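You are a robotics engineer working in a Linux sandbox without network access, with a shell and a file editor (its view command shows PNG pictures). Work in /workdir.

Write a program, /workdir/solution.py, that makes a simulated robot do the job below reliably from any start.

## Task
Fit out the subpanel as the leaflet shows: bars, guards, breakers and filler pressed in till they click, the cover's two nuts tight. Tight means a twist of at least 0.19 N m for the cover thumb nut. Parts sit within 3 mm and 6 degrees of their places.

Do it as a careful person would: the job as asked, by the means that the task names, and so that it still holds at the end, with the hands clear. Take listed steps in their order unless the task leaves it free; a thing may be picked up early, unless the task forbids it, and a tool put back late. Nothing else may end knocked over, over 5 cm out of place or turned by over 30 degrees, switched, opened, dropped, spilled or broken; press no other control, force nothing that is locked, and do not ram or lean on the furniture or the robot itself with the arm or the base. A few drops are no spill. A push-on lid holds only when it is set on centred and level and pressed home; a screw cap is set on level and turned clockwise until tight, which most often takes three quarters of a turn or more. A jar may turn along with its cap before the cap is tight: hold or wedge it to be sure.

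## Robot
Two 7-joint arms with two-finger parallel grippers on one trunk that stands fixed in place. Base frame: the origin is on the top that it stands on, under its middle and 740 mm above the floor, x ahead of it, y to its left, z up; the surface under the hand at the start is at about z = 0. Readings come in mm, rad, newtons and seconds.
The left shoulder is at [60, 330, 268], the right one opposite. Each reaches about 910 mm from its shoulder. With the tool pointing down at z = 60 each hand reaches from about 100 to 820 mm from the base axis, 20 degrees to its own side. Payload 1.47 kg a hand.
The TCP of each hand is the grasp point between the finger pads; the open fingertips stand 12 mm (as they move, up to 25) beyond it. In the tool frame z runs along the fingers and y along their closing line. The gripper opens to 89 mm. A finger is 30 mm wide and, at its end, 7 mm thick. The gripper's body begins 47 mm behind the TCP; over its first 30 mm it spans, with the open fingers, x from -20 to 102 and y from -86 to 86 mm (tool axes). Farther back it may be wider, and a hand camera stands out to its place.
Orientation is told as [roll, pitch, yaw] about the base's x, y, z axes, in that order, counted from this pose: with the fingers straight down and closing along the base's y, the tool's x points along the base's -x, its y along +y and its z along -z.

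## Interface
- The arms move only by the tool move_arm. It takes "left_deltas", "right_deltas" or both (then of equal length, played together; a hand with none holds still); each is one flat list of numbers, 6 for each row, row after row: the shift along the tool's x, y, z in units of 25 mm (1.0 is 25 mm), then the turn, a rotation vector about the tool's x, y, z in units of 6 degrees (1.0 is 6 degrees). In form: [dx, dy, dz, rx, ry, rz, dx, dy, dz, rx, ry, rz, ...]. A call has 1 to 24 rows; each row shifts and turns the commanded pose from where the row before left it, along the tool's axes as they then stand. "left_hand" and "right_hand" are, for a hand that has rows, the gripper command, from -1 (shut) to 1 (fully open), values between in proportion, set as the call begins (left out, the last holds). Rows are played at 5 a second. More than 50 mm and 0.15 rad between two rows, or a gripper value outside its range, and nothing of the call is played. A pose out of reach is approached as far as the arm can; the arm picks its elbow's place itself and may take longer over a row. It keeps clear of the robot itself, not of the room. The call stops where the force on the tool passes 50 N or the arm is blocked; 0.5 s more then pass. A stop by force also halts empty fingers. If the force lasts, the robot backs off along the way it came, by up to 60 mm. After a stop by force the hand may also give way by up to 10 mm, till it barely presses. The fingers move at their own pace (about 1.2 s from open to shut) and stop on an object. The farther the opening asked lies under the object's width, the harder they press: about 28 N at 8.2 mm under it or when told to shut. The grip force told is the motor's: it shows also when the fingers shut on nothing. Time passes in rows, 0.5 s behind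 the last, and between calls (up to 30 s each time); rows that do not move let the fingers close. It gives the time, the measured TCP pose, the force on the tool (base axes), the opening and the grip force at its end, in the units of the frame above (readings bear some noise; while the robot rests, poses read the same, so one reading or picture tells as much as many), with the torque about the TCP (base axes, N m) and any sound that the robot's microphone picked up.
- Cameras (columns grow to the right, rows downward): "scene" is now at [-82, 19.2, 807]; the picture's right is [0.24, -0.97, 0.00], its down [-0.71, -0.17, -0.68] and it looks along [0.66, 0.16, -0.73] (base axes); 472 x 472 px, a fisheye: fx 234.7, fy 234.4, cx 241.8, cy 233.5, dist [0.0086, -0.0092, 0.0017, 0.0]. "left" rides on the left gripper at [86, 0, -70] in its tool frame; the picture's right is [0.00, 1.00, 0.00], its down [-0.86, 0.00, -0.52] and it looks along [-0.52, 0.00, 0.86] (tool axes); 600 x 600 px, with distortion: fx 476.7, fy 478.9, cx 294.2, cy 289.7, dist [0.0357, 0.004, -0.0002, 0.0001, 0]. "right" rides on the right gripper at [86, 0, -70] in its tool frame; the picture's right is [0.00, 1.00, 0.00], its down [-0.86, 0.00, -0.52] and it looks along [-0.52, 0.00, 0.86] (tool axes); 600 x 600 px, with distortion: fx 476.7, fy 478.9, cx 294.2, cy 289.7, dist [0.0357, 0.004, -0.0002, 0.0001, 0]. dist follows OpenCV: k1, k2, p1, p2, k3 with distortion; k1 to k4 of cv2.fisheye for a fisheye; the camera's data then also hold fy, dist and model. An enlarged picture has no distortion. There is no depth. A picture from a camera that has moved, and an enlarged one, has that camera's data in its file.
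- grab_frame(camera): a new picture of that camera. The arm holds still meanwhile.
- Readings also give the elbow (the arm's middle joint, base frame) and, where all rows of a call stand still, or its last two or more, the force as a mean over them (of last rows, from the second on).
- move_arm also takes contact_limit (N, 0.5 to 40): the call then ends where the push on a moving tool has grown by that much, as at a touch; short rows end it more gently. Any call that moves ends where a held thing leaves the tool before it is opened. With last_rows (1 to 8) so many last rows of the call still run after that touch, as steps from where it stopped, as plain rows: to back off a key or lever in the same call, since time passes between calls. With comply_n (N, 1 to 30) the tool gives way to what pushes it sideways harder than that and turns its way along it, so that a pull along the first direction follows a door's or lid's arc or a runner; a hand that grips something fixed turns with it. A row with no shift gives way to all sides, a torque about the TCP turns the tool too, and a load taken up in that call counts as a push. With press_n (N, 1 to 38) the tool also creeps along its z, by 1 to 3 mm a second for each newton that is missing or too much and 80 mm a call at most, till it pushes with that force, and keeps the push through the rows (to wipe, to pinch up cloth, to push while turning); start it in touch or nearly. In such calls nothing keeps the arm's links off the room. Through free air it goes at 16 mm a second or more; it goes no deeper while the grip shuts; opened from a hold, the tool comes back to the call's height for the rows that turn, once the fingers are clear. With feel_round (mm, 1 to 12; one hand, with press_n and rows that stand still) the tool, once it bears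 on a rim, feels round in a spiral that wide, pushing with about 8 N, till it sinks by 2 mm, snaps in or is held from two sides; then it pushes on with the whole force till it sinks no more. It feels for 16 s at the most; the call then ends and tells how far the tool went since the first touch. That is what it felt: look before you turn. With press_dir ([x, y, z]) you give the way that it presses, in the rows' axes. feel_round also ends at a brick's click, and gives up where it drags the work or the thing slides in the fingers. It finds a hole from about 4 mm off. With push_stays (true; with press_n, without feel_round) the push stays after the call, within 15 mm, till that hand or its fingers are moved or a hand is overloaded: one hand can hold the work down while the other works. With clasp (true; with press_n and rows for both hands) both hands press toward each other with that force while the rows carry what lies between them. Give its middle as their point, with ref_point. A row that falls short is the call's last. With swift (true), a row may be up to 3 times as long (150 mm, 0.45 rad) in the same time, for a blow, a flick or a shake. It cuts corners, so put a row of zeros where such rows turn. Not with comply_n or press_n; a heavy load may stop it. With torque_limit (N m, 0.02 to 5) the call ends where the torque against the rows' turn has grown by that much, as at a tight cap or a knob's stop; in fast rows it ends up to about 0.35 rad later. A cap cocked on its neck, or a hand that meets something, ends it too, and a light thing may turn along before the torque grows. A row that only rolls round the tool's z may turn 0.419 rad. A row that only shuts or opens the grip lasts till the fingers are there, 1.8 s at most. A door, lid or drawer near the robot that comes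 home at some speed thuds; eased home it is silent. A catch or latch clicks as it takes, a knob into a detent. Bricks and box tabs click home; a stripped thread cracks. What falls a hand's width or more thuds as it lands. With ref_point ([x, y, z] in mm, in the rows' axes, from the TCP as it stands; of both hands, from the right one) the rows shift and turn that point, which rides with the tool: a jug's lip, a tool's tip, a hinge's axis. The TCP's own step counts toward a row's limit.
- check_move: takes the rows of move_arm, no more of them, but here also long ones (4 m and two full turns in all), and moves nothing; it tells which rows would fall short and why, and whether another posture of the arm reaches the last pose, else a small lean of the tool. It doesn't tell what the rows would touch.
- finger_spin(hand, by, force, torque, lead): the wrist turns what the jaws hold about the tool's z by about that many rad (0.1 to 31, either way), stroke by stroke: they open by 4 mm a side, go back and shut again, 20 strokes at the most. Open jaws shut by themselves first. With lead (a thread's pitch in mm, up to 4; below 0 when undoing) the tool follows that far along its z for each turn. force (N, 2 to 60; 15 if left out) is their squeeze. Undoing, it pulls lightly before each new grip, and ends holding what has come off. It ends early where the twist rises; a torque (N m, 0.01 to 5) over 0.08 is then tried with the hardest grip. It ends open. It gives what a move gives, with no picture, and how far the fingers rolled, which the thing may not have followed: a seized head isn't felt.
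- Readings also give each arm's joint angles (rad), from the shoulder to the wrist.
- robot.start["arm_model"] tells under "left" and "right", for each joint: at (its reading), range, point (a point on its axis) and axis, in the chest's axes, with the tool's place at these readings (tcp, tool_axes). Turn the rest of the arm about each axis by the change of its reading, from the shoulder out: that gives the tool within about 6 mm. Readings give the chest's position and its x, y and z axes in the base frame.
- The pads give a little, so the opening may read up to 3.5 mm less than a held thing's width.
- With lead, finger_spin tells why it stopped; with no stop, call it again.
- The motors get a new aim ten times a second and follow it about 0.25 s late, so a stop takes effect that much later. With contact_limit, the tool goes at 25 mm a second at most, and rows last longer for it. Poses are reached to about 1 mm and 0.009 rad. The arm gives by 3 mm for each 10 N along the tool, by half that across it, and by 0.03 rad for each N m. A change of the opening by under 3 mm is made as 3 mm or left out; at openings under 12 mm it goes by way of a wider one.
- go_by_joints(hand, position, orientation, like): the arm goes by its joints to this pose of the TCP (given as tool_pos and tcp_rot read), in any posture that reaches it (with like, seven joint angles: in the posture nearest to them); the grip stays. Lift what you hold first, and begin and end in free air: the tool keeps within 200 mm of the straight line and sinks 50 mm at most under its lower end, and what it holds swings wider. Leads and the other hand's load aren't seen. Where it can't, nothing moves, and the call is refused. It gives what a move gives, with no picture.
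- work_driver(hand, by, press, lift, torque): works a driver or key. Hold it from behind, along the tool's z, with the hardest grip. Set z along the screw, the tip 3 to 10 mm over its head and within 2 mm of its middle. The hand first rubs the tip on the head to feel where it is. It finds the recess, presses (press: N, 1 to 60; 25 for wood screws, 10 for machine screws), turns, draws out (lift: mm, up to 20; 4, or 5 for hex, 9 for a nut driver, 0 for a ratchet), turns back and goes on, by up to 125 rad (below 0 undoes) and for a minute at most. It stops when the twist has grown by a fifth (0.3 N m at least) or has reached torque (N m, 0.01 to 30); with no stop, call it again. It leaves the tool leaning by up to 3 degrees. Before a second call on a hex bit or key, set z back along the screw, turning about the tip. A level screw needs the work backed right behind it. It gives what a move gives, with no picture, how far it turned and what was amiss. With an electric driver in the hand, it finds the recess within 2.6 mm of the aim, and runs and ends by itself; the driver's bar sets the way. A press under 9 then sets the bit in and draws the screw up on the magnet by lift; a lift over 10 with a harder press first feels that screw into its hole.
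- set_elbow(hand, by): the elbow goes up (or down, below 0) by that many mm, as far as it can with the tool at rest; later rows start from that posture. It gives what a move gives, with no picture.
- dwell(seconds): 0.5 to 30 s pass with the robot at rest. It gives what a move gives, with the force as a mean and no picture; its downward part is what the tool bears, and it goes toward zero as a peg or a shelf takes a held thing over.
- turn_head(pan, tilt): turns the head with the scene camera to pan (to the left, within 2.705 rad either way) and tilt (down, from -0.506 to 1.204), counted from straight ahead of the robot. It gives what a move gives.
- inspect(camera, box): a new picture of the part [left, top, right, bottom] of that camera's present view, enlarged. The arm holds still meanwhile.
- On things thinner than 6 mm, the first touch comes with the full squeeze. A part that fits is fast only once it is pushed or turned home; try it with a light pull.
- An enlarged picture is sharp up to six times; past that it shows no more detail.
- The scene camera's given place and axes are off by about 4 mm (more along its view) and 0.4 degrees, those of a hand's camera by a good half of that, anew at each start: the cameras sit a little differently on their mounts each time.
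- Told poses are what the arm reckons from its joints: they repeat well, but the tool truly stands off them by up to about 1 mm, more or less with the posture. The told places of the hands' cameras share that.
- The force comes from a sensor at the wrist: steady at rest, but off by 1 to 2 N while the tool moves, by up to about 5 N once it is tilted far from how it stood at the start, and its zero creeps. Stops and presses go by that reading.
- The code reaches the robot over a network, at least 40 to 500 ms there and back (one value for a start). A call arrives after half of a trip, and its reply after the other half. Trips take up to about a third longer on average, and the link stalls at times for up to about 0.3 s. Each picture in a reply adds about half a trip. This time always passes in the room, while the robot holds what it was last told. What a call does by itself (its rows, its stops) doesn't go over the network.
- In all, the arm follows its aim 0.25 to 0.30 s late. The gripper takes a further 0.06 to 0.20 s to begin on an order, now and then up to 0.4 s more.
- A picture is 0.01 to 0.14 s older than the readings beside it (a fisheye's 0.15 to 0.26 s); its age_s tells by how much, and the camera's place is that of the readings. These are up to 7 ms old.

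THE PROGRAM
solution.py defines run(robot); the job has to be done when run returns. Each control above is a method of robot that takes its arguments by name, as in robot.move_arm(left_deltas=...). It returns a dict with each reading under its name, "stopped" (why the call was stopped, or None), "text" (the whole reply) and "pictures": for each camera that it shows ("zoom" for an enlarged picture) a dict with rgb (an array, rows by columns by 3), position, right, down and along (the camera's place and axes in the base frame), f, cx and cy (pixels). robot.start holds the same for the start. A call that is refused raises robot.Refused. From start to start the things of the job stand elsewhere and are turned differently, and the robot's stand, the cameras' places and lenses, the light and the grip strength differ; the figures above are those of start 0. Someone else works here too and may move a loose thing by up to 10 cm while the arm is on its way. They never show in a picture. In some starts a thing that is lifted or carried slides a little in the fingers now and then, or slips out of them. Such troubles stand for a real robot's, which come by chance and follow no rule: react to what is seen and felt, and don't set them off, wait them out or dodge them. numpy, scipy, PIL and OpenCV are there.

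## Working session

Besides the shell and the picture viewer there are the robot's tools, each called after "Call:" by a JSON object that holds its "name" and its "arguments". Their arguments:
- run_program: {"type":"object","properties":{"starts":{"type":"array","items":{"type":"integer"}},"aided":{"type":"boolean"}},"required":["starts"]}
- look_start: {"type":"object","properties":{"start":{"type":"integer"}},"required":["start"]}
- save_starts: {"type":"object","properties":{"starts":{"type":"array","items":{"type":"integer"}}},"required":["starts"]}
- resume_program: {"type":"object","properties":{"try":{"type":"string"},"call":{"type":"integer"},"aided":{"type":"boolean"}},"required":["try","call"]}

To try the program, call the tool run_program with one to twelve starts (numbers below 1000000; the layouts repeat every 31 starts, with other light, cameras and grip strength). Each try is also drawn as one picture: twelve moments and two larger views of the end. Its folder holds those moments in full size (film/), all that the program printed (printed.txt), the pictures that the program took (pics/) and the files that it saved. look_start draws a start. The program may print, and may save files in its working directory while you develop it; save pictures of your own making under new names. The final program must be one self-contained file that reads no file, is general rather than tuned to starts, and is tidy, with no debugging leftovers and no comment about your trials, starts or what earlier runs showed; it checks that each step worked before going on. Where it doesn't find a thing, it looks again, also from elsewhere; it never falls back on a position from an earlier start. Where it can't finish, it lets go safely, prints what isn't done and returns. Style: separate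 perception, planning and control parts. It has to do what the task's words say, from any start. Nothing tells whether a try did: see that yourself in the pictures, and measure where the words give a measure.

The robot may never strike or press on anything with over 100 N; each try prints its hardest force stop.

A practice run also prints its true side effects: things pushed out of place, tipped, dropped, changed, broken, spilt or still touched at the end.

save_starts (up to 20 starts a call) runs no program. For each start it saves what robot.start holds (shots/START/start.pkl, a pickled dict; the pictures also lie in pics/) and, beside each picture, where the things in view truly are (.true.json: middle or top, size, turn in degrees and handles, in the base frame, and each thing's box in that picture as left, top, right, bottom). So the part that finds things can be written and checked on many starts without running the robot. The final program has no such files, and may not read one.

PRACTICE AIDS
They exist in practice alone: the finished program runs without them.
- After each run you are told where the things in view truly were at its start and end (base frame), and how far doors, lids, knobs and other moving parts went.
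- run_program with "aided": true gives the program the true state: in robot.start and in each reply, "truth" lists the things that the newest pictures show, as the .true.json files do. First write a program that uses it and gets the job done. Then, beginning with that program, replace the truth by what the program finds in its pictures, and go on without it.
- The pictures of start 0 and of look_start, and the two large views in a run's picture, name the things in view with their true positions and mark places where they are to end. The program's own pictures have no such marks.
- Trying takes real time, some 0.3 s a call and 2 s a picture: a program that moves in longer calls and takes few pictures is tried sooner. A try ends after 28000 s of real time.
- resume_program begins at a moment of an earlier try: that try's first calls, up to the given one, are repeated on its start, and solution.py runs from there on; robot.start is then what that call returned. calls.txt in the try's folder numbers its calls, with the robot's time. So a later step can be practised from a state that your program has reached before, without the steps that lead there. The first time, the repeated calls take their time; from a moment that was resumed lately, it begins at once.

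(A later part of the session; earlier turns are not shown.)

```bash
cd /workdir; cat src/c_matching.py src/d_scene.py
```

```text
# =============================================================================
# Perception, part 1: pictures, and matching shapes to their edges
# =============================================================================


def fill(image, points, value=1):
    """Paints the convex hull of these points."""
    cv2.fillConvexPoly(image, cv2.convexHull(np.rint(np.clip(points, -3e4, 3e4) * 8).astype(np.int32)), value, shift=3)


def widen(image, by):
    """Spreads the highest values of an image by so many pixels; below 0, the lowest."""
    size = 2 * round(abs(by)) + 1
    disc = cv2.getStructuringElement(cv2.MORPH_ELLIPSE, (size, size))
    return (cv2.dilate if by > 0 else cv2.erode)(image.astype(np.uint8) if image.dtype == bool else image, disc)


class View:
    """An undistorted picture of a hand's camera; mount is the camera's true pose, counted from the told one."""

    def __init__(self, picture, camera="", mount=np.eye(4), blockers=()):
        self.camera, self.rgb, self.f = camera, np.asarray(picture["rgb"]), picture["f"]
        self.centre = np.array([picture["cx"], picture["cy"]])
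        self.size = len(self.rgb[0]), len(self.rgb)
        axes = np.array([picture["right"], picture["down"], picture["along"]]).T
        self.told = pose(picture["position"], Rotation.from_matrix(axes).as_matrix())
        self.pose, self.tool = self.told @ mount, self.told @ inverse(CAMERA)
        self.blockers = list(blockers)  # (shape, pose) of known things that may hide others
        self.tone = cv2.GaussianBlur(np.sqrt(self.rgb.astype(np.float32) / 255), (0, 0), 0.7)

    def pixels(self, points):
        """Pixels of points in the camera's frame."""
        return points[..., :2] / np.maximum(points[..., 2:], 1.0) * self.f + self.centre

    def project(self, points):
        return self.pixels(apply(inverse(self.pose), points))

    def ground(self, pixels, height=0.0):
        """Where the rays of these pixels meet a level plane."""
        rays = (np.asarray(pixels, float) - self.centre) / self.f
        rays = np.concatenate([rays, np.ones_like(rays[..., :1])], -1) @ self.pose[:3, :3].T
        return self.pose[:3, 3] + rays * (height - self.pose[2, 3]) / np.minimum(rays[..., 2:], -0.02)

    def inside(self, pixels, margin=2):
        return ((pixels > margin) & (pixels < np.subtract(self.size, 1 + margin))).all(-1)

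    def blocked(self, points, own=None):
        """Which points lie behind the known things; own: the (shape, pose) that they belong to."""
        hidden = np.zeros(len(points), bool)
        for shape, T in self.blockers:
            if not (own and shape is own[0] and norm(T[:3, 3] - own[1][:3, 3]) < (15 if shape.high[0] < 100 else 100)):
                back = inverse(T)
                hidden |= shape.hides(apply(back, self.pose[:3, 3]), apply(back, points), 0.3)
        return hidden

    def outline(self, solids, T, grow=0):
        """The pixels that these solids cover, and so many more all round."""
        mask = np.zeros(self.size[::-1], np.uint8)
        for solid in solids:
            corners = apply(inverse(self.pose) @ T, solid)
            ahead, behind = corners[corners[:, 2] >= 20], corners[corners[:, 2] < 20]
            cuts = behind + (ahead[:, None] - behind) * (20 - behind[:, 2:]) / (ahead[:, None, 2:] - behind[:, 2:])
            if len(ahead):
                fill(mask, self.pixels(np.vstack([ahead, cuts.reshape(-1, 3)])))
        return widen(mask, grow) > 0

    def sample(self, pixels, image=None):
        image = self.tone if image is None else image
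        rows = pixels.reshape(len(pixels), -1, 2).astype(np.float32)
        values = cv2.remap(image, rows, None, cv2.INTER_LINEAR, borderMode=cv2.BORDER_REPLICATE)
        return values.reshape(pixels.shape[:-1] + image.shape[2:])


class Edges:
    """The picture's edges that run beside the visible edge pieces of a shape."""

    def __init__(self, view, shape, T, reach):
        """T is the shape's pose in the camera's frame; reach is how far to look, in mm."""
        index = shape.visible(inverse(T)[:3, 3])
        middle, half = apply(T, shape.middle[index]), shape.half[index] @ T[:3, :3].T
        at = view.pixels(middle)
        run = view.pixels(middle + 0.8 * half) - at
        keep = view.inside(at, 4) & (middle[:, 2] > 30) & (norm(run) > 1.0)
        keep[keep] = ~view.blocked(apply(view.pose, middle[keep]), (shape, view.pose @ T))
        self.view, self.index, self.points = view, index[keep], shape.middle[index[keep]]
        self.at, self.across = at[keep], unit(run[keep])[:, ::-1] * (1, -1)
        self.pixel = middle[keep, 2] / view.f  # mm for each pixel
        self.weight = np.minimum(1, norm(run[keep]) * self.pixel / 2.5)
        self.offset, self.strength = np.zeros((2, len(self.at), 1))
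        if len(self.at):
            self._find_peaks(run[keep], reach)

    def _find_peaks(self, run, reach):
        count = int(np.clip(2 * reach / np.median(self.pixel), 8, 160))
        steps = np.arange(-count - 2, count + 3) / 2
        along = np.linspace(-1, 1, 7)[:, None] * run[:, None, None]
        profile = self.view.sample(self.at[:, None, None] + steps[:, None, None] * self.across[:, None, None] + along)
        profile = profile.mean(2)
        slope = norm(profile[:, 2:] - profile[:, :-2])
        before, here, after = slope[:, :-2], slope[:, 1:-1], slope[:, 2:]
        peak = (here > before) & (here >= after)
        offset = steps[2:-2] + 0.25 * (after - before) / np.maximum(2 * here - before - after, 1e-6)
        strength = np.where(peak, here ** 2 / (here ** 2 + 0.015 ** 2), 0) * (0.75 + 0.25 * here / (here + 0.05))
        best = np.argsort(-strength, axis=1)[:, :4 + count // 8]
        self.offset = np.take_along_axis(np.where(peak, offset, 0), best, 1) * self.pixel[:, None]
        self.strength = np.take_along_axis(strength, best, 1)

    def moved(self, T):
        """How far each piece moves across itself, in mm, if the shape has this pose instead."""
        return ((self.view.pixels(apply(T, self.points)) - self.at) * self.across).sum(1) * self.pixel

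    def likeness(self, moved, blur):
        """For pieces moved by so much: how well they lie on each of the edges found."""
        width = np.hypot(blur, 0.55 * self.pixel).reshape((-1,) + (1,) * moved.ndim)
        spread = (len(self.at),) + (1,) * (moved.ndim - 1) + (self.offset.shape[1],)
        gap = (moved[..., None] - self.offset.reshape(spread)) / width
        return self.strength.reshape(spread) * np.exp(-0.5 * gap ** 2)


class Match:
    """Finds the numbers x for which shapes lie best on the edges of pictures.

    Each term is (view, shape, place); place(x) is the shape's pose in that view's camera.
    """

    def __init__(self, terms, spread, start=None):
        self.terms, self.spread = terms, np.asarray(spread, float)
        self.x = np.zeros(len(spread)) if start is None else np.array(start, float)
        self.support = self.seen = 0.0
        self.doubt = self.spread.copy()

    def _measure(self, reach):
        self.edges = [Edges(view, shape, place(self.x), reach) for view, shape, place in self.terms]
        steps = np.diag(self.spread * 1e-3)
        self.slopes = [np.stack([e.moved(place(self.x + step)) * 1e3 for step in steps], 1)
                       for e, (_, _, place) in zip(self.edges, self.terms)]
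        return sum(len(e.at) for e in self.edges) >= 4

    def search(self, reach, tries=1500):
        """Look for the best fit among all that move the edges by up to about reach mm."""
        if not self._measure(reach):
            return self
        rng = np.random.default_rng(0)
        slopes = np.vstack(self.slopes)
        values, axes = np.linalg.eigh(slopes.T @ slopes / len(slopes))
        scale = np.sqrt(np.maximum(values, 1e-9))
        grid = np.linspace(-reach, reach, 161)
        rows = np.arange(len(slopes))[:, None]
        best, width = np.zeros((1, len(self.x))), reach / 2.5
        while width > 0.15:
            table = np.vstack([e.weight[:, None] * e.likeness(np.tile(grid, (len(e.at), 1)), 0.15 + width / 4).max(2)
                               for e in self.edges])
            table[:, (0, -1)] = 0
            jitter = rng.standard_normal((tries, len(self.x))) * np.minimum(1, width / scale)
            trials = np.vstack([best, best[np.arange(tries) % len(best)] + jitter @ axes.T])
            cells = np.clip(np.rint((slopes @ trials.T / reach + 1) * 80), 0, 160).astype(int)
            score = table[rows, cells].mean(0) - 0.002 * ((trials + self.x / self.spread) ** 2).sum(1)
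            best, width = trials[np.argsort(-score)[:40]], width * 0.6
        self.x = self.x + best[0] * self.spread
        return self

    def refine(self, blurs=(0.5, 0.3, 0.15)):
        """Settle on the nearest edges; support then tells what share of the pieces lie on one."""
        for blur in blurs:
            if not self._measure(4 * blur + 1):
                self.support = self.seen = 0.0
                return self
            step = np.zeros(len(self.x))
            for _ in range(6):
                normal, pull = np.eye(len(step)), -self.x / self.spread
                for e, slopes in zip(self.edges, self.slopes):
                    like = e.likeness(slopes @ step, blur)
                    like *= (e.weight / (like.sum(1) + 0.1) / (0.3 ** 2 + e.pixel ** 2))[:, None]
                    normal += slopes.T @ (slopes * like.sum(1)[:, None])
                    pull = pull + slopes.T @ (like * e.offset).sum(1)
                step = np.linalg.solve(normal, pull)
            self.x = self.x + step * self.spread
        self.doubt = np.sqrt(np.diag(np.linalg.inv(normal))) * self.spread
        self.fits = [e.likeness(slopes @ step, 0.3).max(1, initial=0) for e, slopes in zip(self.edges, self.slopes)]
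        self.seen = sum(e.weight.sum() for e in self.edges)
        self.support = sum(e.weight @ fit for e, fit in zip(self.edges, self.fits)) / self.seen
        return self



# =============================================================================
# Perception, part 2: which things lie where on the mat
# =============================================================================

TINTS = np.array([[1 / 3, 1 / 3, 1 / 3], [-0.85, 1, -0.15], [0, 1, -1]], np.float32).T  # lightness, green, yellow

# How each paint differs from the mat beside it, and by how much that varies, in the tints above
PAINTS = {
    "dark": ((-0.46, -0.18, -0.19), (0.28, 0.05, 0.08)),
    "steel": ((-0.4, -0.17, -0.2), (0.4, 0.05, 0.08)),
    "grey": ((0.52, -0.16, -0.21), (0.2, 0.05, 0.07)),
    "white": ((0.78, -0.16, -0.17), (0.25, 0.05, 0.07)),
    "silver": ((0.45, -0.14, -0.19), (0.4, 0.07, 0.08)),
    "brass": ((0.12, -0.24, 0.52), (0.4, 0.07, 0.14)),
    "yellow": ((0.25, -0.14, 0.92), (0.35, 0.06, 0.27)),
    "button": ((0.1, -0.15, 0.4), (0.5, 0.08, 0.4)),
    "blue": ((0.0, 0.12, -0.72), (0.3, 0.12, 0.15)),
    "red": ((-0.12, -0.93, -0.1), (0.3, 0.2, 0.1)),
}
MAT = np.array([4.5, 0.09, 0.31])  # roughly: each camera's own figure is found from here


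def paint_cost(paint, colour, trust_in_light=1.0):
    middle, spread = PAINTS[paint]
    return float(((colour - middle) / spread) ** 2 @ (trust_in_light, 1, 1))


def first(entry):
    return entry[0]


class Thing:
    def __init__(self, kind, T, loose=True):
        self.kind, self.pose, self.loose = kind, T, loose

    @property
    def middle(self):
        return apply(self.pose, self.kind.middle)


def telltale(view, kind, T):
    """For a bar: 1 if its top in this pose shows the row of screws, -1 if it is bare, 0 if it is out of sight."""
    if kind not in BARS:
        return 0.0
    screws, eye, ramp = round(kind.shape.high[0] / 7), apply(inverse(T), view.pose[:3, 3]), unit(np.arange(28) - 13.5)[:, None]
    ripples = []
    for y, z in itertools.product((-3, 0, 3), (16.4, 17)):
        line = np.array([(x, y, 17) for x in np.arange(0.25 - 7 * screws, 7 * screws, 0.5)])
        points = apply(T, line + (z - 17) * Z)
        pixels = view.project(points)
        seen = view.inside(pixels) & ~view.blocked(points, (kind.shape, T)) & ~kind.shape.hides(eye, line, -0.1)
        rows = view.sample(pixels).reshape(screws, 28, 3)[seen.reshape(screws, 28).all(1)]  # one row for each screw
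        if len(rows) > 1:
            rows = rows - rows.mean(1, keepdims=True) - ramp * (rows * ramp).sum(1, keepdims=True)
            ripples.append(((rows.sum(0) ** 2).sum() - (rows ** 2).sum()) / (28 * len(rows) * (len(rows) - 1)))
    return float(np.clip(math.sqrt(max(0, *ripples)) / 0.015 - 2, -1, 1)) if ripples else 0.0


class Finder:
    """Explains what a picture shows against the mat, by the outlines, edges and colours of things."""

    def __init__(self, view, mat):
        self.view = view
        colour = np.log(cv2.GaussianBlur(view.rgb.astype(np.float32), (0, 0), 0.8) + 8) @ TINTS
        some = colour[::4, ::4].reshape(-1, 3)
        for _ in range(5):
            alike = (np.abs(some - mat) < (9, 0.07, 0.14)).all(1)
            if alike.mean() > 0.15:
                mat = np.median(some[alike], 0)
        self.mat, self.colour = mat, colour - mat
        self.glare = (view.rgb.max(2) >= 225) & (self.colour[..., 0] > 0.5)
        self.bare = (np.hypot(self.colour[..., 1] / 0.085, self.colour[..., 2] / 0.17) < 1) & ~self.glare
        self.hidden = np.pad(np.zeros(np.subtract(self.bare.shape, 4), bool), 2, constant_values=True)
        for shape, T in view.blockers:
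            self.hidden |= view.outline(shape.solids, T, 5)
        self.bare &= ~self.hidden
        self.filled = np.where(self.bare, -1, ~self.hidden).astype(np.float32)  # 1: a thing, -1: the mat, 0: can't tell

    def scale(self, point):
        """Pixels for each mm at this point."""
        return self.view.f / max(apply(inverse(self.view.pose), point)[2], 50)

    def explain(self, thing, margin=3.0):
        covered = self.view.outline(thing.kind.shape.solids, thing.pose, 1 + margin * self.scale(thing.pose[:3, 3]))
        self.filled[covered & (self.filled > 0)] = 0

    def guesses(self, kind, rest, at, yaws=None):
        """(score, pose) of the two ways in which a thing near this pixel would fill its outline best."""
        view, height = self.view, apply(rest, kind.middle)[2]
        spot = view.ground(at, height)
        cell = max(1.4, kind.radius / 24) * self.scale(spot)
        half = 48 if kind.radius > 25 else 24
        grid = np.mgrid[-half:half, -half:half].T * cell + at
        window = view.sample(grid, cv2.blur(self.filled, (math.ceil(cell),) * 2)) * view.inside(grid, 0)
        spectrum = cv2.dft(window.astype(np.float32))
        if yaws is None:
            yaws = np.arange(0, 2 * math.pi / (kind.repeat if rest[2, 2] > 0.9 else 1) - 1e-3, 10 * DEG)
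        solids, scores, poses, reach = kind.shape.solids[:8], [], [], round(0.45 * half)
        corners, ends = apply(rest, np.vstack(solids)), np.cumsum([len(solid) for solid in solids])[:-1]
        for yaw in yaws:
< truncated lines 287-307 >
...are[core].mean(), (self.filled[ring] > 0).mean()

    def colours(self, kind, T):
        """The colour that each paint of a thing shows, against the mat round it."""
        view = self.view
        labels = np.zeros(view.size[::-1], np.uint8)
        far = [-norm(apply(T, solid.mean(0)) - view.pose[:3, 3]) for solid in kind.shape.solids]
        for k in np.argsort(far):
            fill(labels, view.project(apply(T, kind.shape.solids[k])), 1 + kind.paints.index(kind.paints[k]))
        near = (widen(labels, 12) > 0) & self.bare
        light = np.percentile(self.colour[near, 0], 70) if near.any() else 0.0
        colours = {}
        for paint in set(kind.paints):
            k = kind.paints.index(paint)
            rows, columns = np.nonzero((widen(labels == 1 + k, -1) > 0) & ~self.glare)
            pixels = np.transpose([columns, rows])[::1 + len(rows) // 100]
            pixels = pixels[~view.blocked(view.ground(pixels, apply(T, kind.shape.solids[k].mean(0))[2]), (kind.shape, T))]
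            if len(pixels) >= 6:
                colours[paint] = np.median(self.colour[pixels[:, 1], pixels[:, 0]], 0) - (light, 0, 0)
        return colours

    def discord(self, kind, T):
        """How badly the colours suit such a thing."""
        return min(20.0, sum(min(paint_cost(paint, colour), 14) for paint, colour in self.colours(kind, T).items()))

    def best_sort(self, kind, T, bias=0.0):
        """The kind, among those of this shape, that the colours suit best."""
        sorts = SLIM_BREAKERS if kind in SLIM_BREAKERS else [kind]
        return min(sorts, key=lambda sort: self.discord(sort, T) - bias * (sort is kind))

    def rate(self, kind, T, reach=4.0):
        """Fits a thing that rests on the table near this pose; gives (merit, thing)."""
        T, match = fit_on_table([self.view], kind, T, reach)
        shown, bare, spill = self.shares(kind, T)
        merit = match.support - 2 * bare - 0.7 * spill - 0.02 * self.discord(kind, T) - 2 * max(0, 0.7 - shown)
        return merit + 0.1 * telltale(self.view, kind, T), Thing(kind, T)

    def identify(self, at, kinds, likely=(), most=6):
        """(merit, thing) for what lies at this pixel, or None. likely: (kind, rest number) pairs besides the usual."""
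        half = max(3, round(5 * self.scale(self.view.ground(at))))
        patch = tuple(slice(max(0, int(k) - half), max(0, int(k)) + half) for k in at[::-1])
        if self.glare[patch].mean() < 0.3:
            colour = np.median(self.colour[patch], (0, 1))
            kinds = [kind for kind in kinds if min(paint_cost(paint, colour, 0.2) for paint in kind.paints) < 20]
        ways = [(kind, number) for kind in kinds for number in range(len(kind.rests))]
        rated = []
        for odd in (False, True):
            guesses = [(score, kind, T) for kind, number in ways if odd == (number >= kind.usual and (kind, number) not in likely)
                       for score, T in self.guesses(kind, kind.rests[number], at) if score > 0.4]
            guesses = [(score - 0.01 * self.discord(kind, T), kind, T) for score, kind, T in sorted(guesses, key=first, reverse=True)[:4 * most]]
            guesses.sort(key=first, reverse=True)
            for score, kind, T in guesses[:most]:
                if score > guesses[0][0] - 0.15:
                    merit, thing = self.rate(kind, T)
                    rated.append((merit - 0.12 * odd, thing))
            if rated and max(map(first, rated)) > 0.3:
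                break
        if not rated:
            return None
        best = max(rated, key=first)[1]
        kind = self.best_sort(best.kind, best.pose)
        return max((self.rate(kind, best.pose @ flip) for flip in [np.eye(4)] + kind.flips), key=first)


def fit_on_table(views, kind, T, reach=0.0):
    """The pose, slid and turned on the table, in which a thing lies best on the pictures' edges."""
    middle = apply(T, kind.middle)
    start = shift(-middle[0], -middle[1]) @ T

    def placed(x):
        return flat(middle[0] + x[0], middle[1] + x[1], x[2]) @ start
    size = max(reach, 2.0)
    match = Match([(view, kind.shape, lambda x, back=inverse(view.pose): back @ placed(x)) for view in views],
                  (size, size, size / kind.radius if kind.repeat < 24 or abs(T[2, 2]) < 0.9 else 1e-4))
    if reach:
        match.search(reach, 500)
    return placed(match.refine().x), match


CELL = 2.0
CORNER = np.array([-200.0, -900.0])
CELLS = np.mgrid[:500, :1000].transpose(1, 2, 0) * CELL + CORNER  # the x and y of each cell of the maps


def cells(points):
    """The index into the maps of the cells under these points."""
    index = np.rint((np.asarray(points)[..., :2] - CORNER) / CELL).astype(int)
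    return np.clip(index[..., 0], 0, 499), np.clip(index[..., 1], 0, 999)


def stamp(grid, points, value=1):
    fill(grid, ((np.asarray(points)[:, :2] - CORNER) / CELL)[:, ::-1], value)


def blobs(mask):
    """(area in square mm, mask) of each connected patch of a map."""
    count, labels, stats, _ = cv2.connectedComponentsWithStats(mask.astype(np.uint8))
    return [(stats[k, cv2.CC_STAT_AREA] * CELL ** 2, labels == k) for k in range(1, count)]


class World:
    """What is known of the table: its things, where the mat was seen, and what is there but unexplained."""

    def __init__(self, columns):
        self.things, self.box, self.mats = list(columns), None, {}
        self.fitted = []  # the things that sit in the box
        self.clear, self.strange, self.suspect, self.table = np.zeros((4,) + CELLS.shape[:2], bool)

    def of_kind(self, kind):
        return [thing for thing in self.things if thing.kind is kind and thing.loose]

    @staticmethod
    def on_mat(thing):
        return apply(thing.pose, thing.kind.shape.corners)[:, 2].min() < 3

    def read(self, view):
        """Notes where a picture shows the mat, and gives its finder."""
        finder = Finder(view, self.mats.get(view.camera, MAT))
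        self.mats[view.camera] = finder.mat
        self.clear |= self._spread(view, finder.bare) > 0.9
        solid = [patch for area, patch in blobs(widen(self.clear, -5)) if area > 6000]
        if solid:
            table = np.zeros(self.table.shape, np.uint8)
            stamp(table, CELLS[np.any(solid, 0)])
            self.table = widen(table, 5) > 0
        return finder

    @staticmethod
    def _spread(view, image):
        """An image of the picture's size, laid out on the table."""
        pixels = view.project(np.dstack([CELLS, np.zeros(CELLS.shape[:2])]))
        return view.sample(pixels, image.astype(np.float32)) * view.inside(pixels)

    def prepare(self, finder, but=None):
        """Leaves in a finder only what is on the table and is not a known thing; gives each pixel's place."""
        view = finder.view
        ground = view.ground(np.mgrid[:view.size[0], :view.size[1]].T)
        finder.filled[~self.table[cells(ground)]] = 0
        for thing in self.things:
            if thing is not but:
                finder.explain(thing, 3 if thing.kind in PARTS + [BOX, COVER] else 12)
        return ground

    @staticmethod
    def _seeds(finder, ground, thinnest, area=True):
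        """(pixel, radius in mm) of the thickest unexplained patches, one after the other."""
        view = finder.view
        size = ((ground - view.pose[:3, 3]) @ view.pose[:3, 2]) / view.f
        todo = (area & (size < 2.5)).astype(np.uint8)
        for _ in range(40):
            todo[finder.filled <= 0] = 0
            _, radius, _, at = cv2.minMaxLoc((cv2.distanceTransform(todo, cv2.DIST_L2, 3) * size).astype(np.float32))
            if radius < thinnest:
                return
            yield np.array(at, float), radius
            cv2.circle(todo, at, round(max(1.6 * radius, 14) / size[at[::-1]]), 0, -1)

    def find_large(self, kind, finders, near=None):
        """Looks for the box, the cover or (near a given pose) the leaflet; adds it if it is found."""
        guesses, yaws = [], None if near is None else heading(near[:, 0]) + np.arange(-10, 11, 5) * DEG
        for finder in finders:
            seeds = [at for at, _ in itertools.islice(self._seeds(finder, self.prepare(finder), 25), 6)]
            for at in seeds if near is None else [finder.view.project(apply(near, kind.middle))]:
                if finder.view.inside(at, -200):
                    guesses += [(score, T, finder) for score, T in finder.guesses(kind, kind.rests[0], at, yaws)[:1]]
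        rated = []
        for _, rough, finder in sorted(guesses, key=first, reverse=True)[:3]:
            for _, T in finder.guesses(kind, kind.rests[0], finder.view.project(apply(rough, kind.middle)), yaws):
                T, match = fit_on_table([finder.view], kind, fit_on_table([finder.view], kind, T, 20)[0], 4)
                _, bare, spill = finder.shares(kind, T)
                rated.append((match.support - 2 * bare - 0.3 * spill, Thing(kind, T, loose=kind is COVER)))
        merit, thing = max(rated, key=first, default=(0, None))
        if merit < 0.15:
            return None
        self.things.append(thing)
        return thing

    def station(self, points):
        """Which points lie where this job's parts belong: beside the box and not at the next job."""
        return apply(inverse(self.box.pose), points)[..., 0] < 380

    def _recheck(self, finder):
        """Follows the loose things that a picture shows a little moved, and forgets those that are gone."""
        for thing in [thing for thing in self.things if thing.loose and self.on_mat(thing)]:
            shown, bare, _ = finder.shares(thing.kind, thing.pose)
            gone = bare > 0.3
            if not gone and shown + bare > 0.85 and finder.scale(thing.middle) > 0.9:
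                T, match = fit_on_table([finder.view], thing.kind, thing.pose, 5)
                gone = match.support <= 0.3 and bare > 0.08
                if match.support > 0.3:
                    thing.pose = T
            if gone:
                self.things.remove(thing)
                self.forget(thing.middle, 110 + thing.kind.radius)

    def update(self, finder, closer=None):
        """Brings the things and the maps up to date by a picture; closer(point) gives an enlarged view of what is new."""
        view, inland = finder.view, widen(self.table, -8) > 0
        self._recheck(finder)
        if closer and not any(thing.kind is COVER for thing in self.things):
            self.find_large(COVER, [finder])
        ground, shown = self.prepare(finder), self._spread(view, ~finder.hidden) > 0.9
        if closer:
            self.suspect &= ~shown
        for at, radius in self._seeds(finder, ground, 3, self.station(ground) & inland[cells(ground)]):
            point = view.ground(at, 10)
            near = self.enlarged(closer(point)) if closer and 3.5 < radius < 45 else None
            found = near and near.identify(near.view.project(point), PARTS)
            if found and found[0] > (0.22 if norm(at - view.centre) < 70 else 0.42):
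                self.things.append(found[1])
                finder.explain(found[1])
            elif radius < 45:
                self.suspect |= norm(CELLS - point[:2]) < 10
        self.clear |= self._spread(view, finder.bare) > 0.9
        self.strange[shown] = (widen(widen(self._spread(view, finder.filled) > 0.9, -2), 2) > 0)[shown]
        self.strange &= inland & ~self.clear

    def forget(self, point, radius):
        """Takes the mat round a point as unseen."""
        self.clear &= norm(CELLS - point[:2]) > radius

    def enlarged(self, view, but=None):
        finder = Finder(view, self.mats[view.camera])
        self.prepare(finder, but)
        return finder

    def unexplored(self, visited):
        """The middle of the place that is most likely to hold a part not yet found, or None."""
        covered = np.zeros(self.clear.shape, np.uint8)
        for thing in self.things:
            stamp(covered, apply(thing.pose, thing.kind.shape.corners))
        spots = np.dstack([CELLS, np.zeros(CELLS.shape[:2])])
        todo = (widen(self.table, -8) > 0) & self.station(spots) & (widen(covered, 3) == 0)
        for spot in visited:
            todo &= norm(spots - spot) > 70
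        for mask in (self.strange & todo, self.suspect & todo, ~self.clear & todo):
            mask = widen(mask, -3)
            if mask.any():
                return spots[np.unravel_index((cv2.blur(mask.astype(np.float32), (90, 90)) * mask).argmax(), mask.shape)]
        return None


def calibrate(views, things):
    """Corrects the box's pose and finds a camera's mount, from pictures of the box and the things in it."""
    centre = things[0].pose

    def moved(x):
        return centre @ flat(*x[:3]) @ inverse(centre)
    match = Match([(view, thing.kind.shape, lambda x, view=view, T=thing.pose: inverse(view.told @ nudge(x[3:])) @ moved(x) @ T)
                   for view in views for thing in things], (5, 5, 0.02, 2, 2, 3, 0.004, 0.004, 0.004))
    match.search(12).search(3).refine((0.8, 0.5, 0.3, 0.3))
    return moved(match.x), nudge(match.x[3:]), match


def fit_in_hand(view, kind, held, reach):
    """The pose in the tool's frame of a thing that may have slid and turned between the pads.

    Its distance from the camera shows poorly, so it is taken to have changed no more than its place across the sight.
    """
    back = inverse(view.pose) @ view.tool
    sight = unit((apply(held, kind.middle) - CAMERA[:3, 3]) * (1, 0, 1))

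    def slid(x):
        return about_pads(nudge(np.append(x[:3] @ [np.cross(Y, sight), Y, sight], x[3:]))) @ held

    def fit(depth):
        spread = np.multiply((1, 0.15, 0, 0.006, 0.03, 0.006), reach / 2) + (0, 0, depth, 0, 0, 0)
        return Match([(view, kind.shape, lambda x: back @ slid(x))], spread).search(reach).refine()
    match = fit(0.3)
    if abs(match.x[0]) > 1.2:
        match = fit(abs(match.x[0]) / 2)
    free = fit(reach / 2)
    match = free if free.support > match.support + 0.12 else match
    return slid(match.x), match


def fit_near(view, things, about, spread, reach):
    """The shift by which things stand off their poses, all together, as seen near a point."""
    back, about = inverse(view.pose), pose(about)

    def moved(x):
        return about @ nudge(x) @ inverse(about)
    match = Match([(view, thing.kind.shape, lambda x, T=thing.pose: back @ moved(x) @ T) for thing in things], spread)
    return moved(match.search(reach).refine().x), match


def fit_lying(view, kind, T, reach):
    """How well a thing that lies near this pose fits the picture, and the shift by which it does."""
    spread = np.multiply((1, 1, 0, 0, 0, 1 / kind.radius if kind is not NUT else 1e-4), reach / 2) + (0, 0, 0.8, 0.003, 0.003, 0)
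    change, match = fit_near(view, [Thing(kind, T)], apply(T, kind.middle), spread, reach)
    return match.support + 0.1 * telltale(view, kind, change @ T), change


def fit_box(view, things, about):
    return fit_near(view, things, about, (1.0, 1.0, 0.7, 0.003, 0.003, 0.004), 3)
```

```bash
cd /workdir; cat dev/hook.py dev/build.py dev/lib.py dev/lg.sh; ls dev tries 2>/dev/null | head -120; ls
```

```text
# ---------------- development hooks (never in the final file)
import pickle,time,base64,zlib,os
np.set_printoptions(precision=2,suppress=True,linewidth=200)
_log=open('log.txt','w'); _G=dict(n=0,clock=0,truth={},t0=time.time(),job=None)
def LOG(*a): print(f"[{_G['n']} {_G['clock']:.0f}s {time.time()-_G['t0']:.0f}]",*a,file=_log,flush=True)
def SAY(*a): LOG(*a); _print(*a)
_print=print
def print(*a,**k):
    if 'file' not in k: LOG('PRINT',*a)
    _print(*a,**k)
def six(T): return np.append(T[:3,3],rotvec(T)/DEG)
class Spy:
    def __init__(s,r): s._r=r; s.start=r.start; s.Refused=r.Refused
    def __getattr__(s,name):
        f=getattr(s._r,name)
        def g(**k):
            _G['n']+=1
            t0=time.time()
            try: rep=f(**k)
            except s._r.Refused as e: LOG('  REFUSED',name,str(e)[:150],{a:np.array(v) for a,v in k.items() if a in('position','like')},[a.joints for a in _G['job'].body.arms.values() if a.side==k.get('hand')]); raise
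            e=_G.setdefault('T',{}).setdefault(name,[0,0]); e[0]+=1; e[1]+=time.time()-t0
            _G['clock']=rep.get('clock',_G['clock'])
            t=rep.get('truth')
            if t:
                _G['truth']=t['things'] if isinstance(t,dict) else t
                _G.setdefault('all',{}).update({(o['name'],tuple(o['centre'])):o for o in _G['truth']})
            side=k.get('hand') or ('left' if 'left_deltas' in k else 'right')
            if name=='check_move':
                if 'every row' not in rep['text'] and 'another posture' not in rep['text']: LOG('  check',rep['text'][:200].replace('\n',' '))
            elif name!='inspect':
                extra={a:v for a,v in rep.items() if not a.startswith(('left_','right_','chest','head','stop')) and 'joints allow' not in a and a not in('text','pictures','truth','clock','arm_model') and v is not None}
                opts={a:v for a,v in k.items() if not a.endswith('deltas') and a not in('hand','position','orientation','like','press_dir')}
                if opts or extra or rep['stopped'] or norm(np.array(rep[side+'_ft_force']))>6:
                    LOG('  ',name,side[0],{a:round(v,2) if isinstance(v,float) else v for a,v in opts.items()},'p',np.array(rep[side+'_tool_pos']),'F',np.array(rep[side+'_ft_force']),'M',np.array(rep[side+'_torque']),'w',rep[side+'_width'],extra or '',(rep['stopped'] or '')[:90])
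            return rep
        return g
def draw_match(tag,match):
    views=list({id(t[0]):t[0] for t in match.terms}.values())
    for j,v in enumerate(views):
        im=cv2.resize((255*(v.rgb/255.)**0.65).astype('uint8'),None,fx=1.5,fy=1.5,interpolation=cv2.INTER_CUBIC)
        for (view,sh,place),e,fit in zip(match.terms,match.edges,getattr(match,'fits',[])):
            if view is not v: continue
            T=place(match.x); i=e.index
            a=(v.pixels(apply(T,sh.middle[i]-0.4*sh.half[i]))+.5)*1.5-.5; b=(v.pixels(apply(T,sh.middle[i]+0.4*sh.half[i]))+.5)*1.5-.5
            for p,q,f in zip(a,b,fit): cv2.line(im,tuple((p*16).astype(int)),tuple((q*16).astype(int)),(0,255,255) if f>0.4 else (255,60,200),1,cv2.LINE_AA,4)
        cv2.imwrite(f"o{_G['n']:04d}_{tag}{j or ''}.jpg",im[...,::-1],[1,80])
def keep(tag,view,**k):
    pickle.dump(dict(png=cv2.imencode('.png',view.rgb)[1],f=view.f,centre=view.centre,told=view.told,pose=view.pose,camera=view.camera,
        things=[(t.kind.name,t.pose,t.loose) for t in _G['job'].world.things],width=_G['job'].body.arms[view.camera].width,truth=_G['truth'],**k),open(f"k{_G['n']:04d}_{tag}.pkl",'wb'))
def wrapf(name,after,owner=None):
    f=getattr(owner,name) if owner else globals()[name]
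    def g(*a,**k):
        r=f(*a,**k); after(r,*a,**k); return r
    if owner: setattr(owner,name,g)
    else: globals()[name]=g
def _hand(r,view,kind,held,reach):
    LOG(' in hand',kind.name,six(shift(z=-15)@r[0]@inverse(held)@shift(z=15)),'sup %.2f seen %.0f'%(r[1].support,r[1].seen),r[1].doubt[:3]); draw_match('hand',r[1]); keep('hand',view,kind=kind.name,held=held)
wrapf('fit_in_hand',_hand)
def _box(r,view,things,about): LOG(' box fit',r[1].x*[1,1,1,1e3,1e3,1e3],'sup %.2f seen %.0f'%(r[1].support,r[1].seen)); draw_match('box',r[1])
wrapf('fit_box',_box)
def _cal(r,views,things): LOG(' calib',r[2].x*[1,1,1e3,1,1,1,1e3,1e3,1e3],'sup %.2f'%r[2].support,len(views),r[2].doubt[:6]); draw_match('cal',r[2])
wrapf('calibrate',_cal)
def _near(r,view,things,about,spread,reach):
    if things[0].kind is not BOX:
        kind=things[0].kind; LOG(' pregrasp',kind.name,r[1].x*[1,1,1,1/DEG,1/DEG,1/DEG],'sup %.2f seen %.0f'%(r[1].support,r[1].seen)); 
        if _G.get('pre')!=_G['n']: _G['pre']=_G['n']; draw_match('pre',r[1]); keep('pre',view,kind=kind.name,T=things[0].pose)
wrapf('fit_near',_near)
def _id(r,finder,at,kinds,*a,**k):
    LOG(' identify',r and '%.2f %s rest %d'%(r[0],r[1].kind.name,r[1].kind.rest_of(r[1].pose)),finder.view.ground(at,10)[:2]); keep('id',finder.view,at=at,mat=finder.mat,found=r and (r[0],r[1].kind.name,r[1].pose))
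wrapf('identify',_id,Finder)
def _rv(r,s,point): LOG(' reviewed',point,[(t.kind.name,t.kind.rest_of(t.pose),t.middle) for t in s.world.things if t.loose and norm(t.middle-point)<200],[(o['name'],o['centre'],o['tilt']) for o in _G['truth'] if norm(np.array(o['centre'])-point)<200])
wrapf('review',_rv,Scout)
def _loc(r,s,arm,thing,seat): LOG(' located',thing.kind.name,'%.1f'%r)
wrapf('locate',_loc,Scout)
def _cf(r,s,arm,thing):
    if r is None: LOG(' REPLAN',thing.kind.name)
wrapf('confirm',_cf,Scout)
def _lean(T): return math.degrees(math.atan2(T[2,0],-T[2,2]))
_pick=Handler.pick
def pick(s):
    thing,m=s.thing,s.move
    LOG('MOVE',thing.kind.name,m.side,'from',thing.middle,'r%d'%thing.kind.rest_of(thing.pose),'final' if m.final else 'rest %d'%thing.kind.rest_of(m.goal),'lean %.0f>%.0f w %.0f/%.0f'%(_lean(thing.pose@m.grip.tool),_lean(m.goal@m.grip.tool),m.grip.width,m.opening),'to',m.goal[:3,3]); return _pick(s)
Handler.pick=pick
def _on(r,s,miss): LOG(' TOUCH',(s.arm.tool@s.body.load.pose-(s.move.goal if r[0] is None else r[0]))[:3,3],'HIGH' if r[0] is None else '',s.arm.clicked)
wrapf('set_on_seat',_on,Handler)
_arr=Arm._check_arrival
def arr(s,goal):
    e=s.tool[:3,3]-goal[:3,3]; _G.setdefault('E',[]).append((_G['n'],*e,*rotvec(pose(rotation=s.tool[:3,:3]@goal[:3,:3].T))/DEG))
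    if norm(e)>2: LOG('  MISS',e,'F',s.force,s.text[:300].replace('\n',' | ') if norm(e)>6 else '')
    return _arr(s,goal)
Arm._check_arrival=arr
KINDS={k.name:k for k in PARTS+[BOX,COVER,LEAFLET,COLUMN,MAST]}
def state(job,robot):
    w=job.world
    return dict(things=[(t.kind.name,t.pose,t.loose,t in w.fitted) for t in w.things],maps=[np.packbits(m) for m in(w.clear,w.strange,w.table)],mats=w.mats,todo=len(job.todo),refused=job.planner.refused,
        arms={k:(a.mount,a.calibrated,a.aim) for k,a in job.body.arms.items()},start={k:v for k,v in robot.start.items() if k in('arm_model','chest position')},n=_G['n'])
def restore(job,d):
    w=job.world; w.things[:]=[Thing(KINDS[n],T,l) for n,T,l,_ in d['things']]; w.fitted=[t for t,e in zip(w.things,d['things']) if e[3]]; w.box=[t for t in w.things if t.kind is BOX][0]
    w.clear,w.strange,w.table=[np.unpackbits(m).reshape(w.clear.shape)>0 for m in d['maps']]; w.mats=d['mats']; job.todo=job.todo[len(job.todo)-d['todo']:]; job.planner.refused=d['refused']
    if hasattr(job,'body'):
        for k,a in job.body.arms.items(): a.mount,a.calibrated,aim=d['arms'][k]; a.aim=aim if norm(aim[:3,3]-a.tool[:3,3])<3 else a.tool
_adv=Job.advance
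def advance(s,step,*a):
    LOG('STEP',step.name); pickle.dump(state(s,_G['robot']),open(f"s{_G['n']:04d}.pkl",'wb')); return _adv(s,step,*a)
Job.advance=advance
RESUME=None
import traceback
class TimeUp(BaseException): pass
def work(s):
    _G['failed']=[]
    while s.todo and len(_G['failed'])<3:
        if time.time()-_G['t0']>LIMIT: print('TIME UP'); return
        try: s.do(s.todo[0])
        except Exception as e:
            print('FAILED',s.todo[0].name,repr(e)[:200]); LOG(traceback.format_exc()); _G['failed'].append(s.todo[0].name)
            if s.body.load: return
        s.todo.pop(0)
Job.work=work
LIMIT=6600
def run(robot):
    d=RESUME and pickle.loads(zlib.decompress(base64.b64decode(RESUME)))
    robot=_G['robot']=Spy(robot)
    if d: robot.start={**robot.start,**d['start']}; _G['n']=d['n']
    job=_G['job']=Job(robot)
    try:
        if d: restore(job,d)
        else: job.prepare(); LOG('FOUND',Counter(t.kind.name for t in job.world.things if t.loose))
        job.work()
    except Setback as e: print('Stopped:',e)
    finally:
        if job.world.box: pickle.dump(state(job,robot),open('end.pkl','wb'))
        job.leave()
        np.save('E.npy',np.array(_G.get('E',[]))); LOG('END',{k:(v[0],round(v[1]/v[0],1)) for k,v in _G.get('T',{}).items()},'cpu %.0f'%time.process_time()); _print('left',len(job.todo),'failed',_G.get('failed'),'calls',_G['n'],'clock',_G['clock'],'real %.0f'%(time.time()-_G['t0']))
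"""build.py [final | dev [state.pkl] [extra.py]]"""
import sys,glob,zlib,base64,ast
s=''.join(open(f).read() for f in sorted(glob.glob('/workdir/src/*.py')))
if sys.argv[1]!='final':
    s+=open('/workdir/dev/hook.py').read()
    for a in sys.argv[2:]:
        s+='\nRESUME=%r\n'%base64.b64encode(zlib.compress(open(a,'rb').read())).decode() if a.endswith('.pkl') else open(a).read()
ast.parse(s); open('/workdir/solution.py','w').write(s)
import glob,pickle,sys,os,time
sys.path.insert(0,'/workdir/dev')
def load_src(g,upto='z'):
    for f in sorted(glob.glob('/workdir/src/*.py')):
        if os.path.basename(f)[0]<=upto: exec(compile(open(f).read(),f,'exec'),g)
load_src(globals(),os.environ.get('UPTO','z'))
np.set_printoptions(precision=2,suppress=True,linewidth=200)
def pk(path): return pickle.load(open(path,'rb'))[0]
def overlay(view,items,scale=1,gamma=0.7,crop=None,img=None):
    """items: (shape, shape->camera pose[,colour])"""
    im=(255*(view.rgb/255.)**gamma).astype('uint8') if img is None else img
    im=cv2.resize(im,None,fx=scale,fy=scale,interpolation=cv2.INTER_CUBIC)
    for it in items:
        sh,T=it[:2]; col=it[2] if len(it)>2 else (0,255,255)
        i=sh.visible(inverse(T)[:3,3])
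        i=i[~view.blocked(apply(view.pose@T,sh.middle[i]))]
        a=(view.pixels(apply(T,sh.middle[i]-0.55*sh.half[i]))+.5)*scale-.5; b=(view.pixels(apply(T,sh.middle[i]+0.55*sh.half[i]))+.5)*scale-.5
        for p,q in zip(a,b):
            if max(abs(p).max(),abs(q).max())<2e4: cv2.line(im,tuple((p*16).astype(int)),tuple((q*16).astype(int)),col,1,cv2.LINE_AA,4)
    if crop is not None:
        x0,y0,x1,y1=[int(max(0,v*scale)) for v in crop]; im=im[y0:y1,x0:x1]
    return im
def sheet(ims,out='/tmp/m.png',cols=3,size=None):
    from PIL import Image
    size=size or max(max(i.shape[:2]) for i in ims)
    W=Image.new('RGB',(size*min(cols,len(ims)),size*((len(ims)+cols-1)//cols)))
    for k,a in enumerate(ims):
        if a.size==0: continue
        im=Image.fromarray(np.ascontiguousarray(a)); s=size/max(im.size)
        if abs(s-1)>1e-3: im=im.resize((max(1,int(im.size[0]*s)),max(1,int(im.size[1]*s))),Image.LANCZOS)
        W.paste(im,(size*(k%cols),size*(k//cols)))
    W.save(out)
def text(im,s,y=12):
    im=np.ascontiguousarray(im); cv2.putText(im,s,(3,y),0,0.42,(0,0,0),3); cv2.putText(im,s,(3,y),0,0.42,(255,255,0),1); return im
def edge_offsets(match,shape,names=None,minn=3):
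    """per model edge, the 3d displacement which the pictures ask for"""
    rows={}
    for e,(view,sh,place) in zip(match.edges,match.terms):
        if sh is not shape or not len(e.at): continue
        T=place(match.x); J=np.stack([(e.moved(T@pose(a*0.01))-e.moved(T))*100 for a in np.eye(3)],1)
        like=e.likeness(e.moved(T),0.5); k=like.argmax(1)
        for i in range(len(k)):
            if like[i,k[i]]>0.1: rows.setdefault(int(sh.edge[e.index[i],0]),[]).append((J[i],e.offset[i,k[i]]-e.moved(T)[i],1/(0.1+e.pixel[i])))
    for n,r in sorted(rows.items()):
        if len(r)<minn: continue
        J=np.array([a[0] for a in r]);o=np.array([a[1] for a in r]);w=np.array([a[2] for a in r])
        ww=w.copy()
        for _ in range(8):
            d=np.linalg.solve((J*ww[:,None]**2).T@J+np.eye(3)*1.0,(J*ww[:,None]**2).T@o); ww=w/np.sqrt(1+((J@d-o)/0.15)**2)
        m=shape.edge[:,0]==n; mid=shape.middle[m].mean(0); ax=np.abs(shape.half[m][0]).argmax()
        print('xyz'[ax],'mid',mid,'len %.0f'%(2*norm(shape.half[m]).sum()),'n',len(r),'d',d,'rms %.2f'%np.median(np.abs(J@d-o)))
KINDS={k.name:k for k in PARTS+[BOX,COVER,LEAFLET,COLUMN,MAST]}
def load_state(path):
    d=pickle.load(open(path,'rb')); w=World([Thing(KINDS[n],T,l) for n,T,l,_ in d['things']]); w.fitted=[t for t,e in zip(w.things,d['things']) if e[3]]; w.box=[t for t in w.things if t.kind is BOX][0]
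    w.clear,w.strange,w.table=[np.unpackbits(m).reshape(w.clear.shape)>0 for m in d['maps']]; w.mats=d['mats']
    P=Planner(d['start'],w); P.refused=d['refused']; return w,P,leaflet_steps()[-d['todo']:],d
def draw_world(w):
    im=np.zeros(w.clear.shape+(3,),np.uint8); im[w.table]=(70,70,70); im[w.clear]=(60,120,60); im[w.strange]=(255,0,0)
    for th in w.things:
        for so in th.kind.shape.solids: stamp(im,apply(th.pose,so),(255,255,0) if th.loose else (150,150,255))
    return im[::-1,::-1].copy()
def load_view(path):
    d=pickle.load(open(path,'rb')); T=d['told']
    v=View(dict(rgb=cv2.imdecode(d['png'],1),f=d['f'],cx=d['centre'][0],cy=d['centre'][1],right=T[:3,0],down=T[:3,1],along=T[:3,2],position=T[:3,3]),d['camera'],inverse(T)@d['pose'])
    v.blockers=[(finger_shape(round(d['width'])),v.tool)]+[(KINDS[n].shape,T) for n,T,l in d['things'] if not l]
    return v,d
def lean(T): return math.degrees(math.atan2(T[2,0],-T[2,2]))
def crop_on(v,kind,T,margin=8,items=None,size=400):
    px=v.project(apply(T,kind.shape.corners)); c=(px.min(0)+px.max(0))/2; h=(px.max(0)-px.min(0)).max()/2+margin
    return overlay(v,[(kind.shape,inverse(v.pose)@T)] if items is None else items,size/2/h,crop=(*(c-h),*(c+h)))
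def dump_pose(v,d): return d['T'] if 'T' in d else v.tool@d['held']
import json
def run_of(i): return sorted(glob.glob(f'/workdir/runs/02[356]_start{i}'))[-1]
def pic_views(run,n=None):
    out=[]
    for f in sorted(glob.glob(run+'/pics/*_zoom.json'))[:n]:
        j=json.load(open(f)); j['rgb']=cv2.imread(f[:-5]+'.png')[...,::-1].copy(); v=View(j); v.blockers=[(finger_shape(89),v.tool),(COLUMN.shape,shift(60,330)),(COLUMN.shape,shift(60,-330)),(MAST.shape,shift())]; out.append(v)
    return out
def truth_of(i):
    out={}
    for f in glob.glob(f'/workdir/shots/{i}/pics/*.true.json'):
        t=json.load(open(f))
        for o in (t['things'] if isinstance(t,dict) else t): out[o['name'],tuple(o['centre'])]=o
    return list(out.values())
#!/bin/bash
sed 's/stopped in row \([0-9]*\) (left hand): the force on the tool changed.*/TOUCH/; s/move_arm l //; s/  */ /g; s/left_hand/h/; s/contact_limit/cl/; s/array//g; s/ M \[[^]]*\]//; s/hardest press of base, trunk or arm so far/press/; s/(left hand)//; s/; the command.*//' runs/$1/log.txt
dev:
base.py
build.py
carry.py
data.py
dev_list.py
dev_list2.py
dimfit.py
ed.py
exp1.py
exp10.py
exp11.py
exp2.py
exp3.py
exp4.py
exp5.py
exp6.py
exp7.py
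exp8.py
exp9.py
hook.py
ids.py
kin.py
lg.sh
lib.py
mock.py
mockall.sh
mont.py
pic.py
sweep.py
t_detect.py
t_hand.py
t_leaf.py
t_plan.py
t_why.py
tri.py
x_ctl.py
xbuild.sh
data
dev
mockout
pics
runs
shots
solution.py
src
src_bak1
src_bak2
src_bak3
start0
states
```

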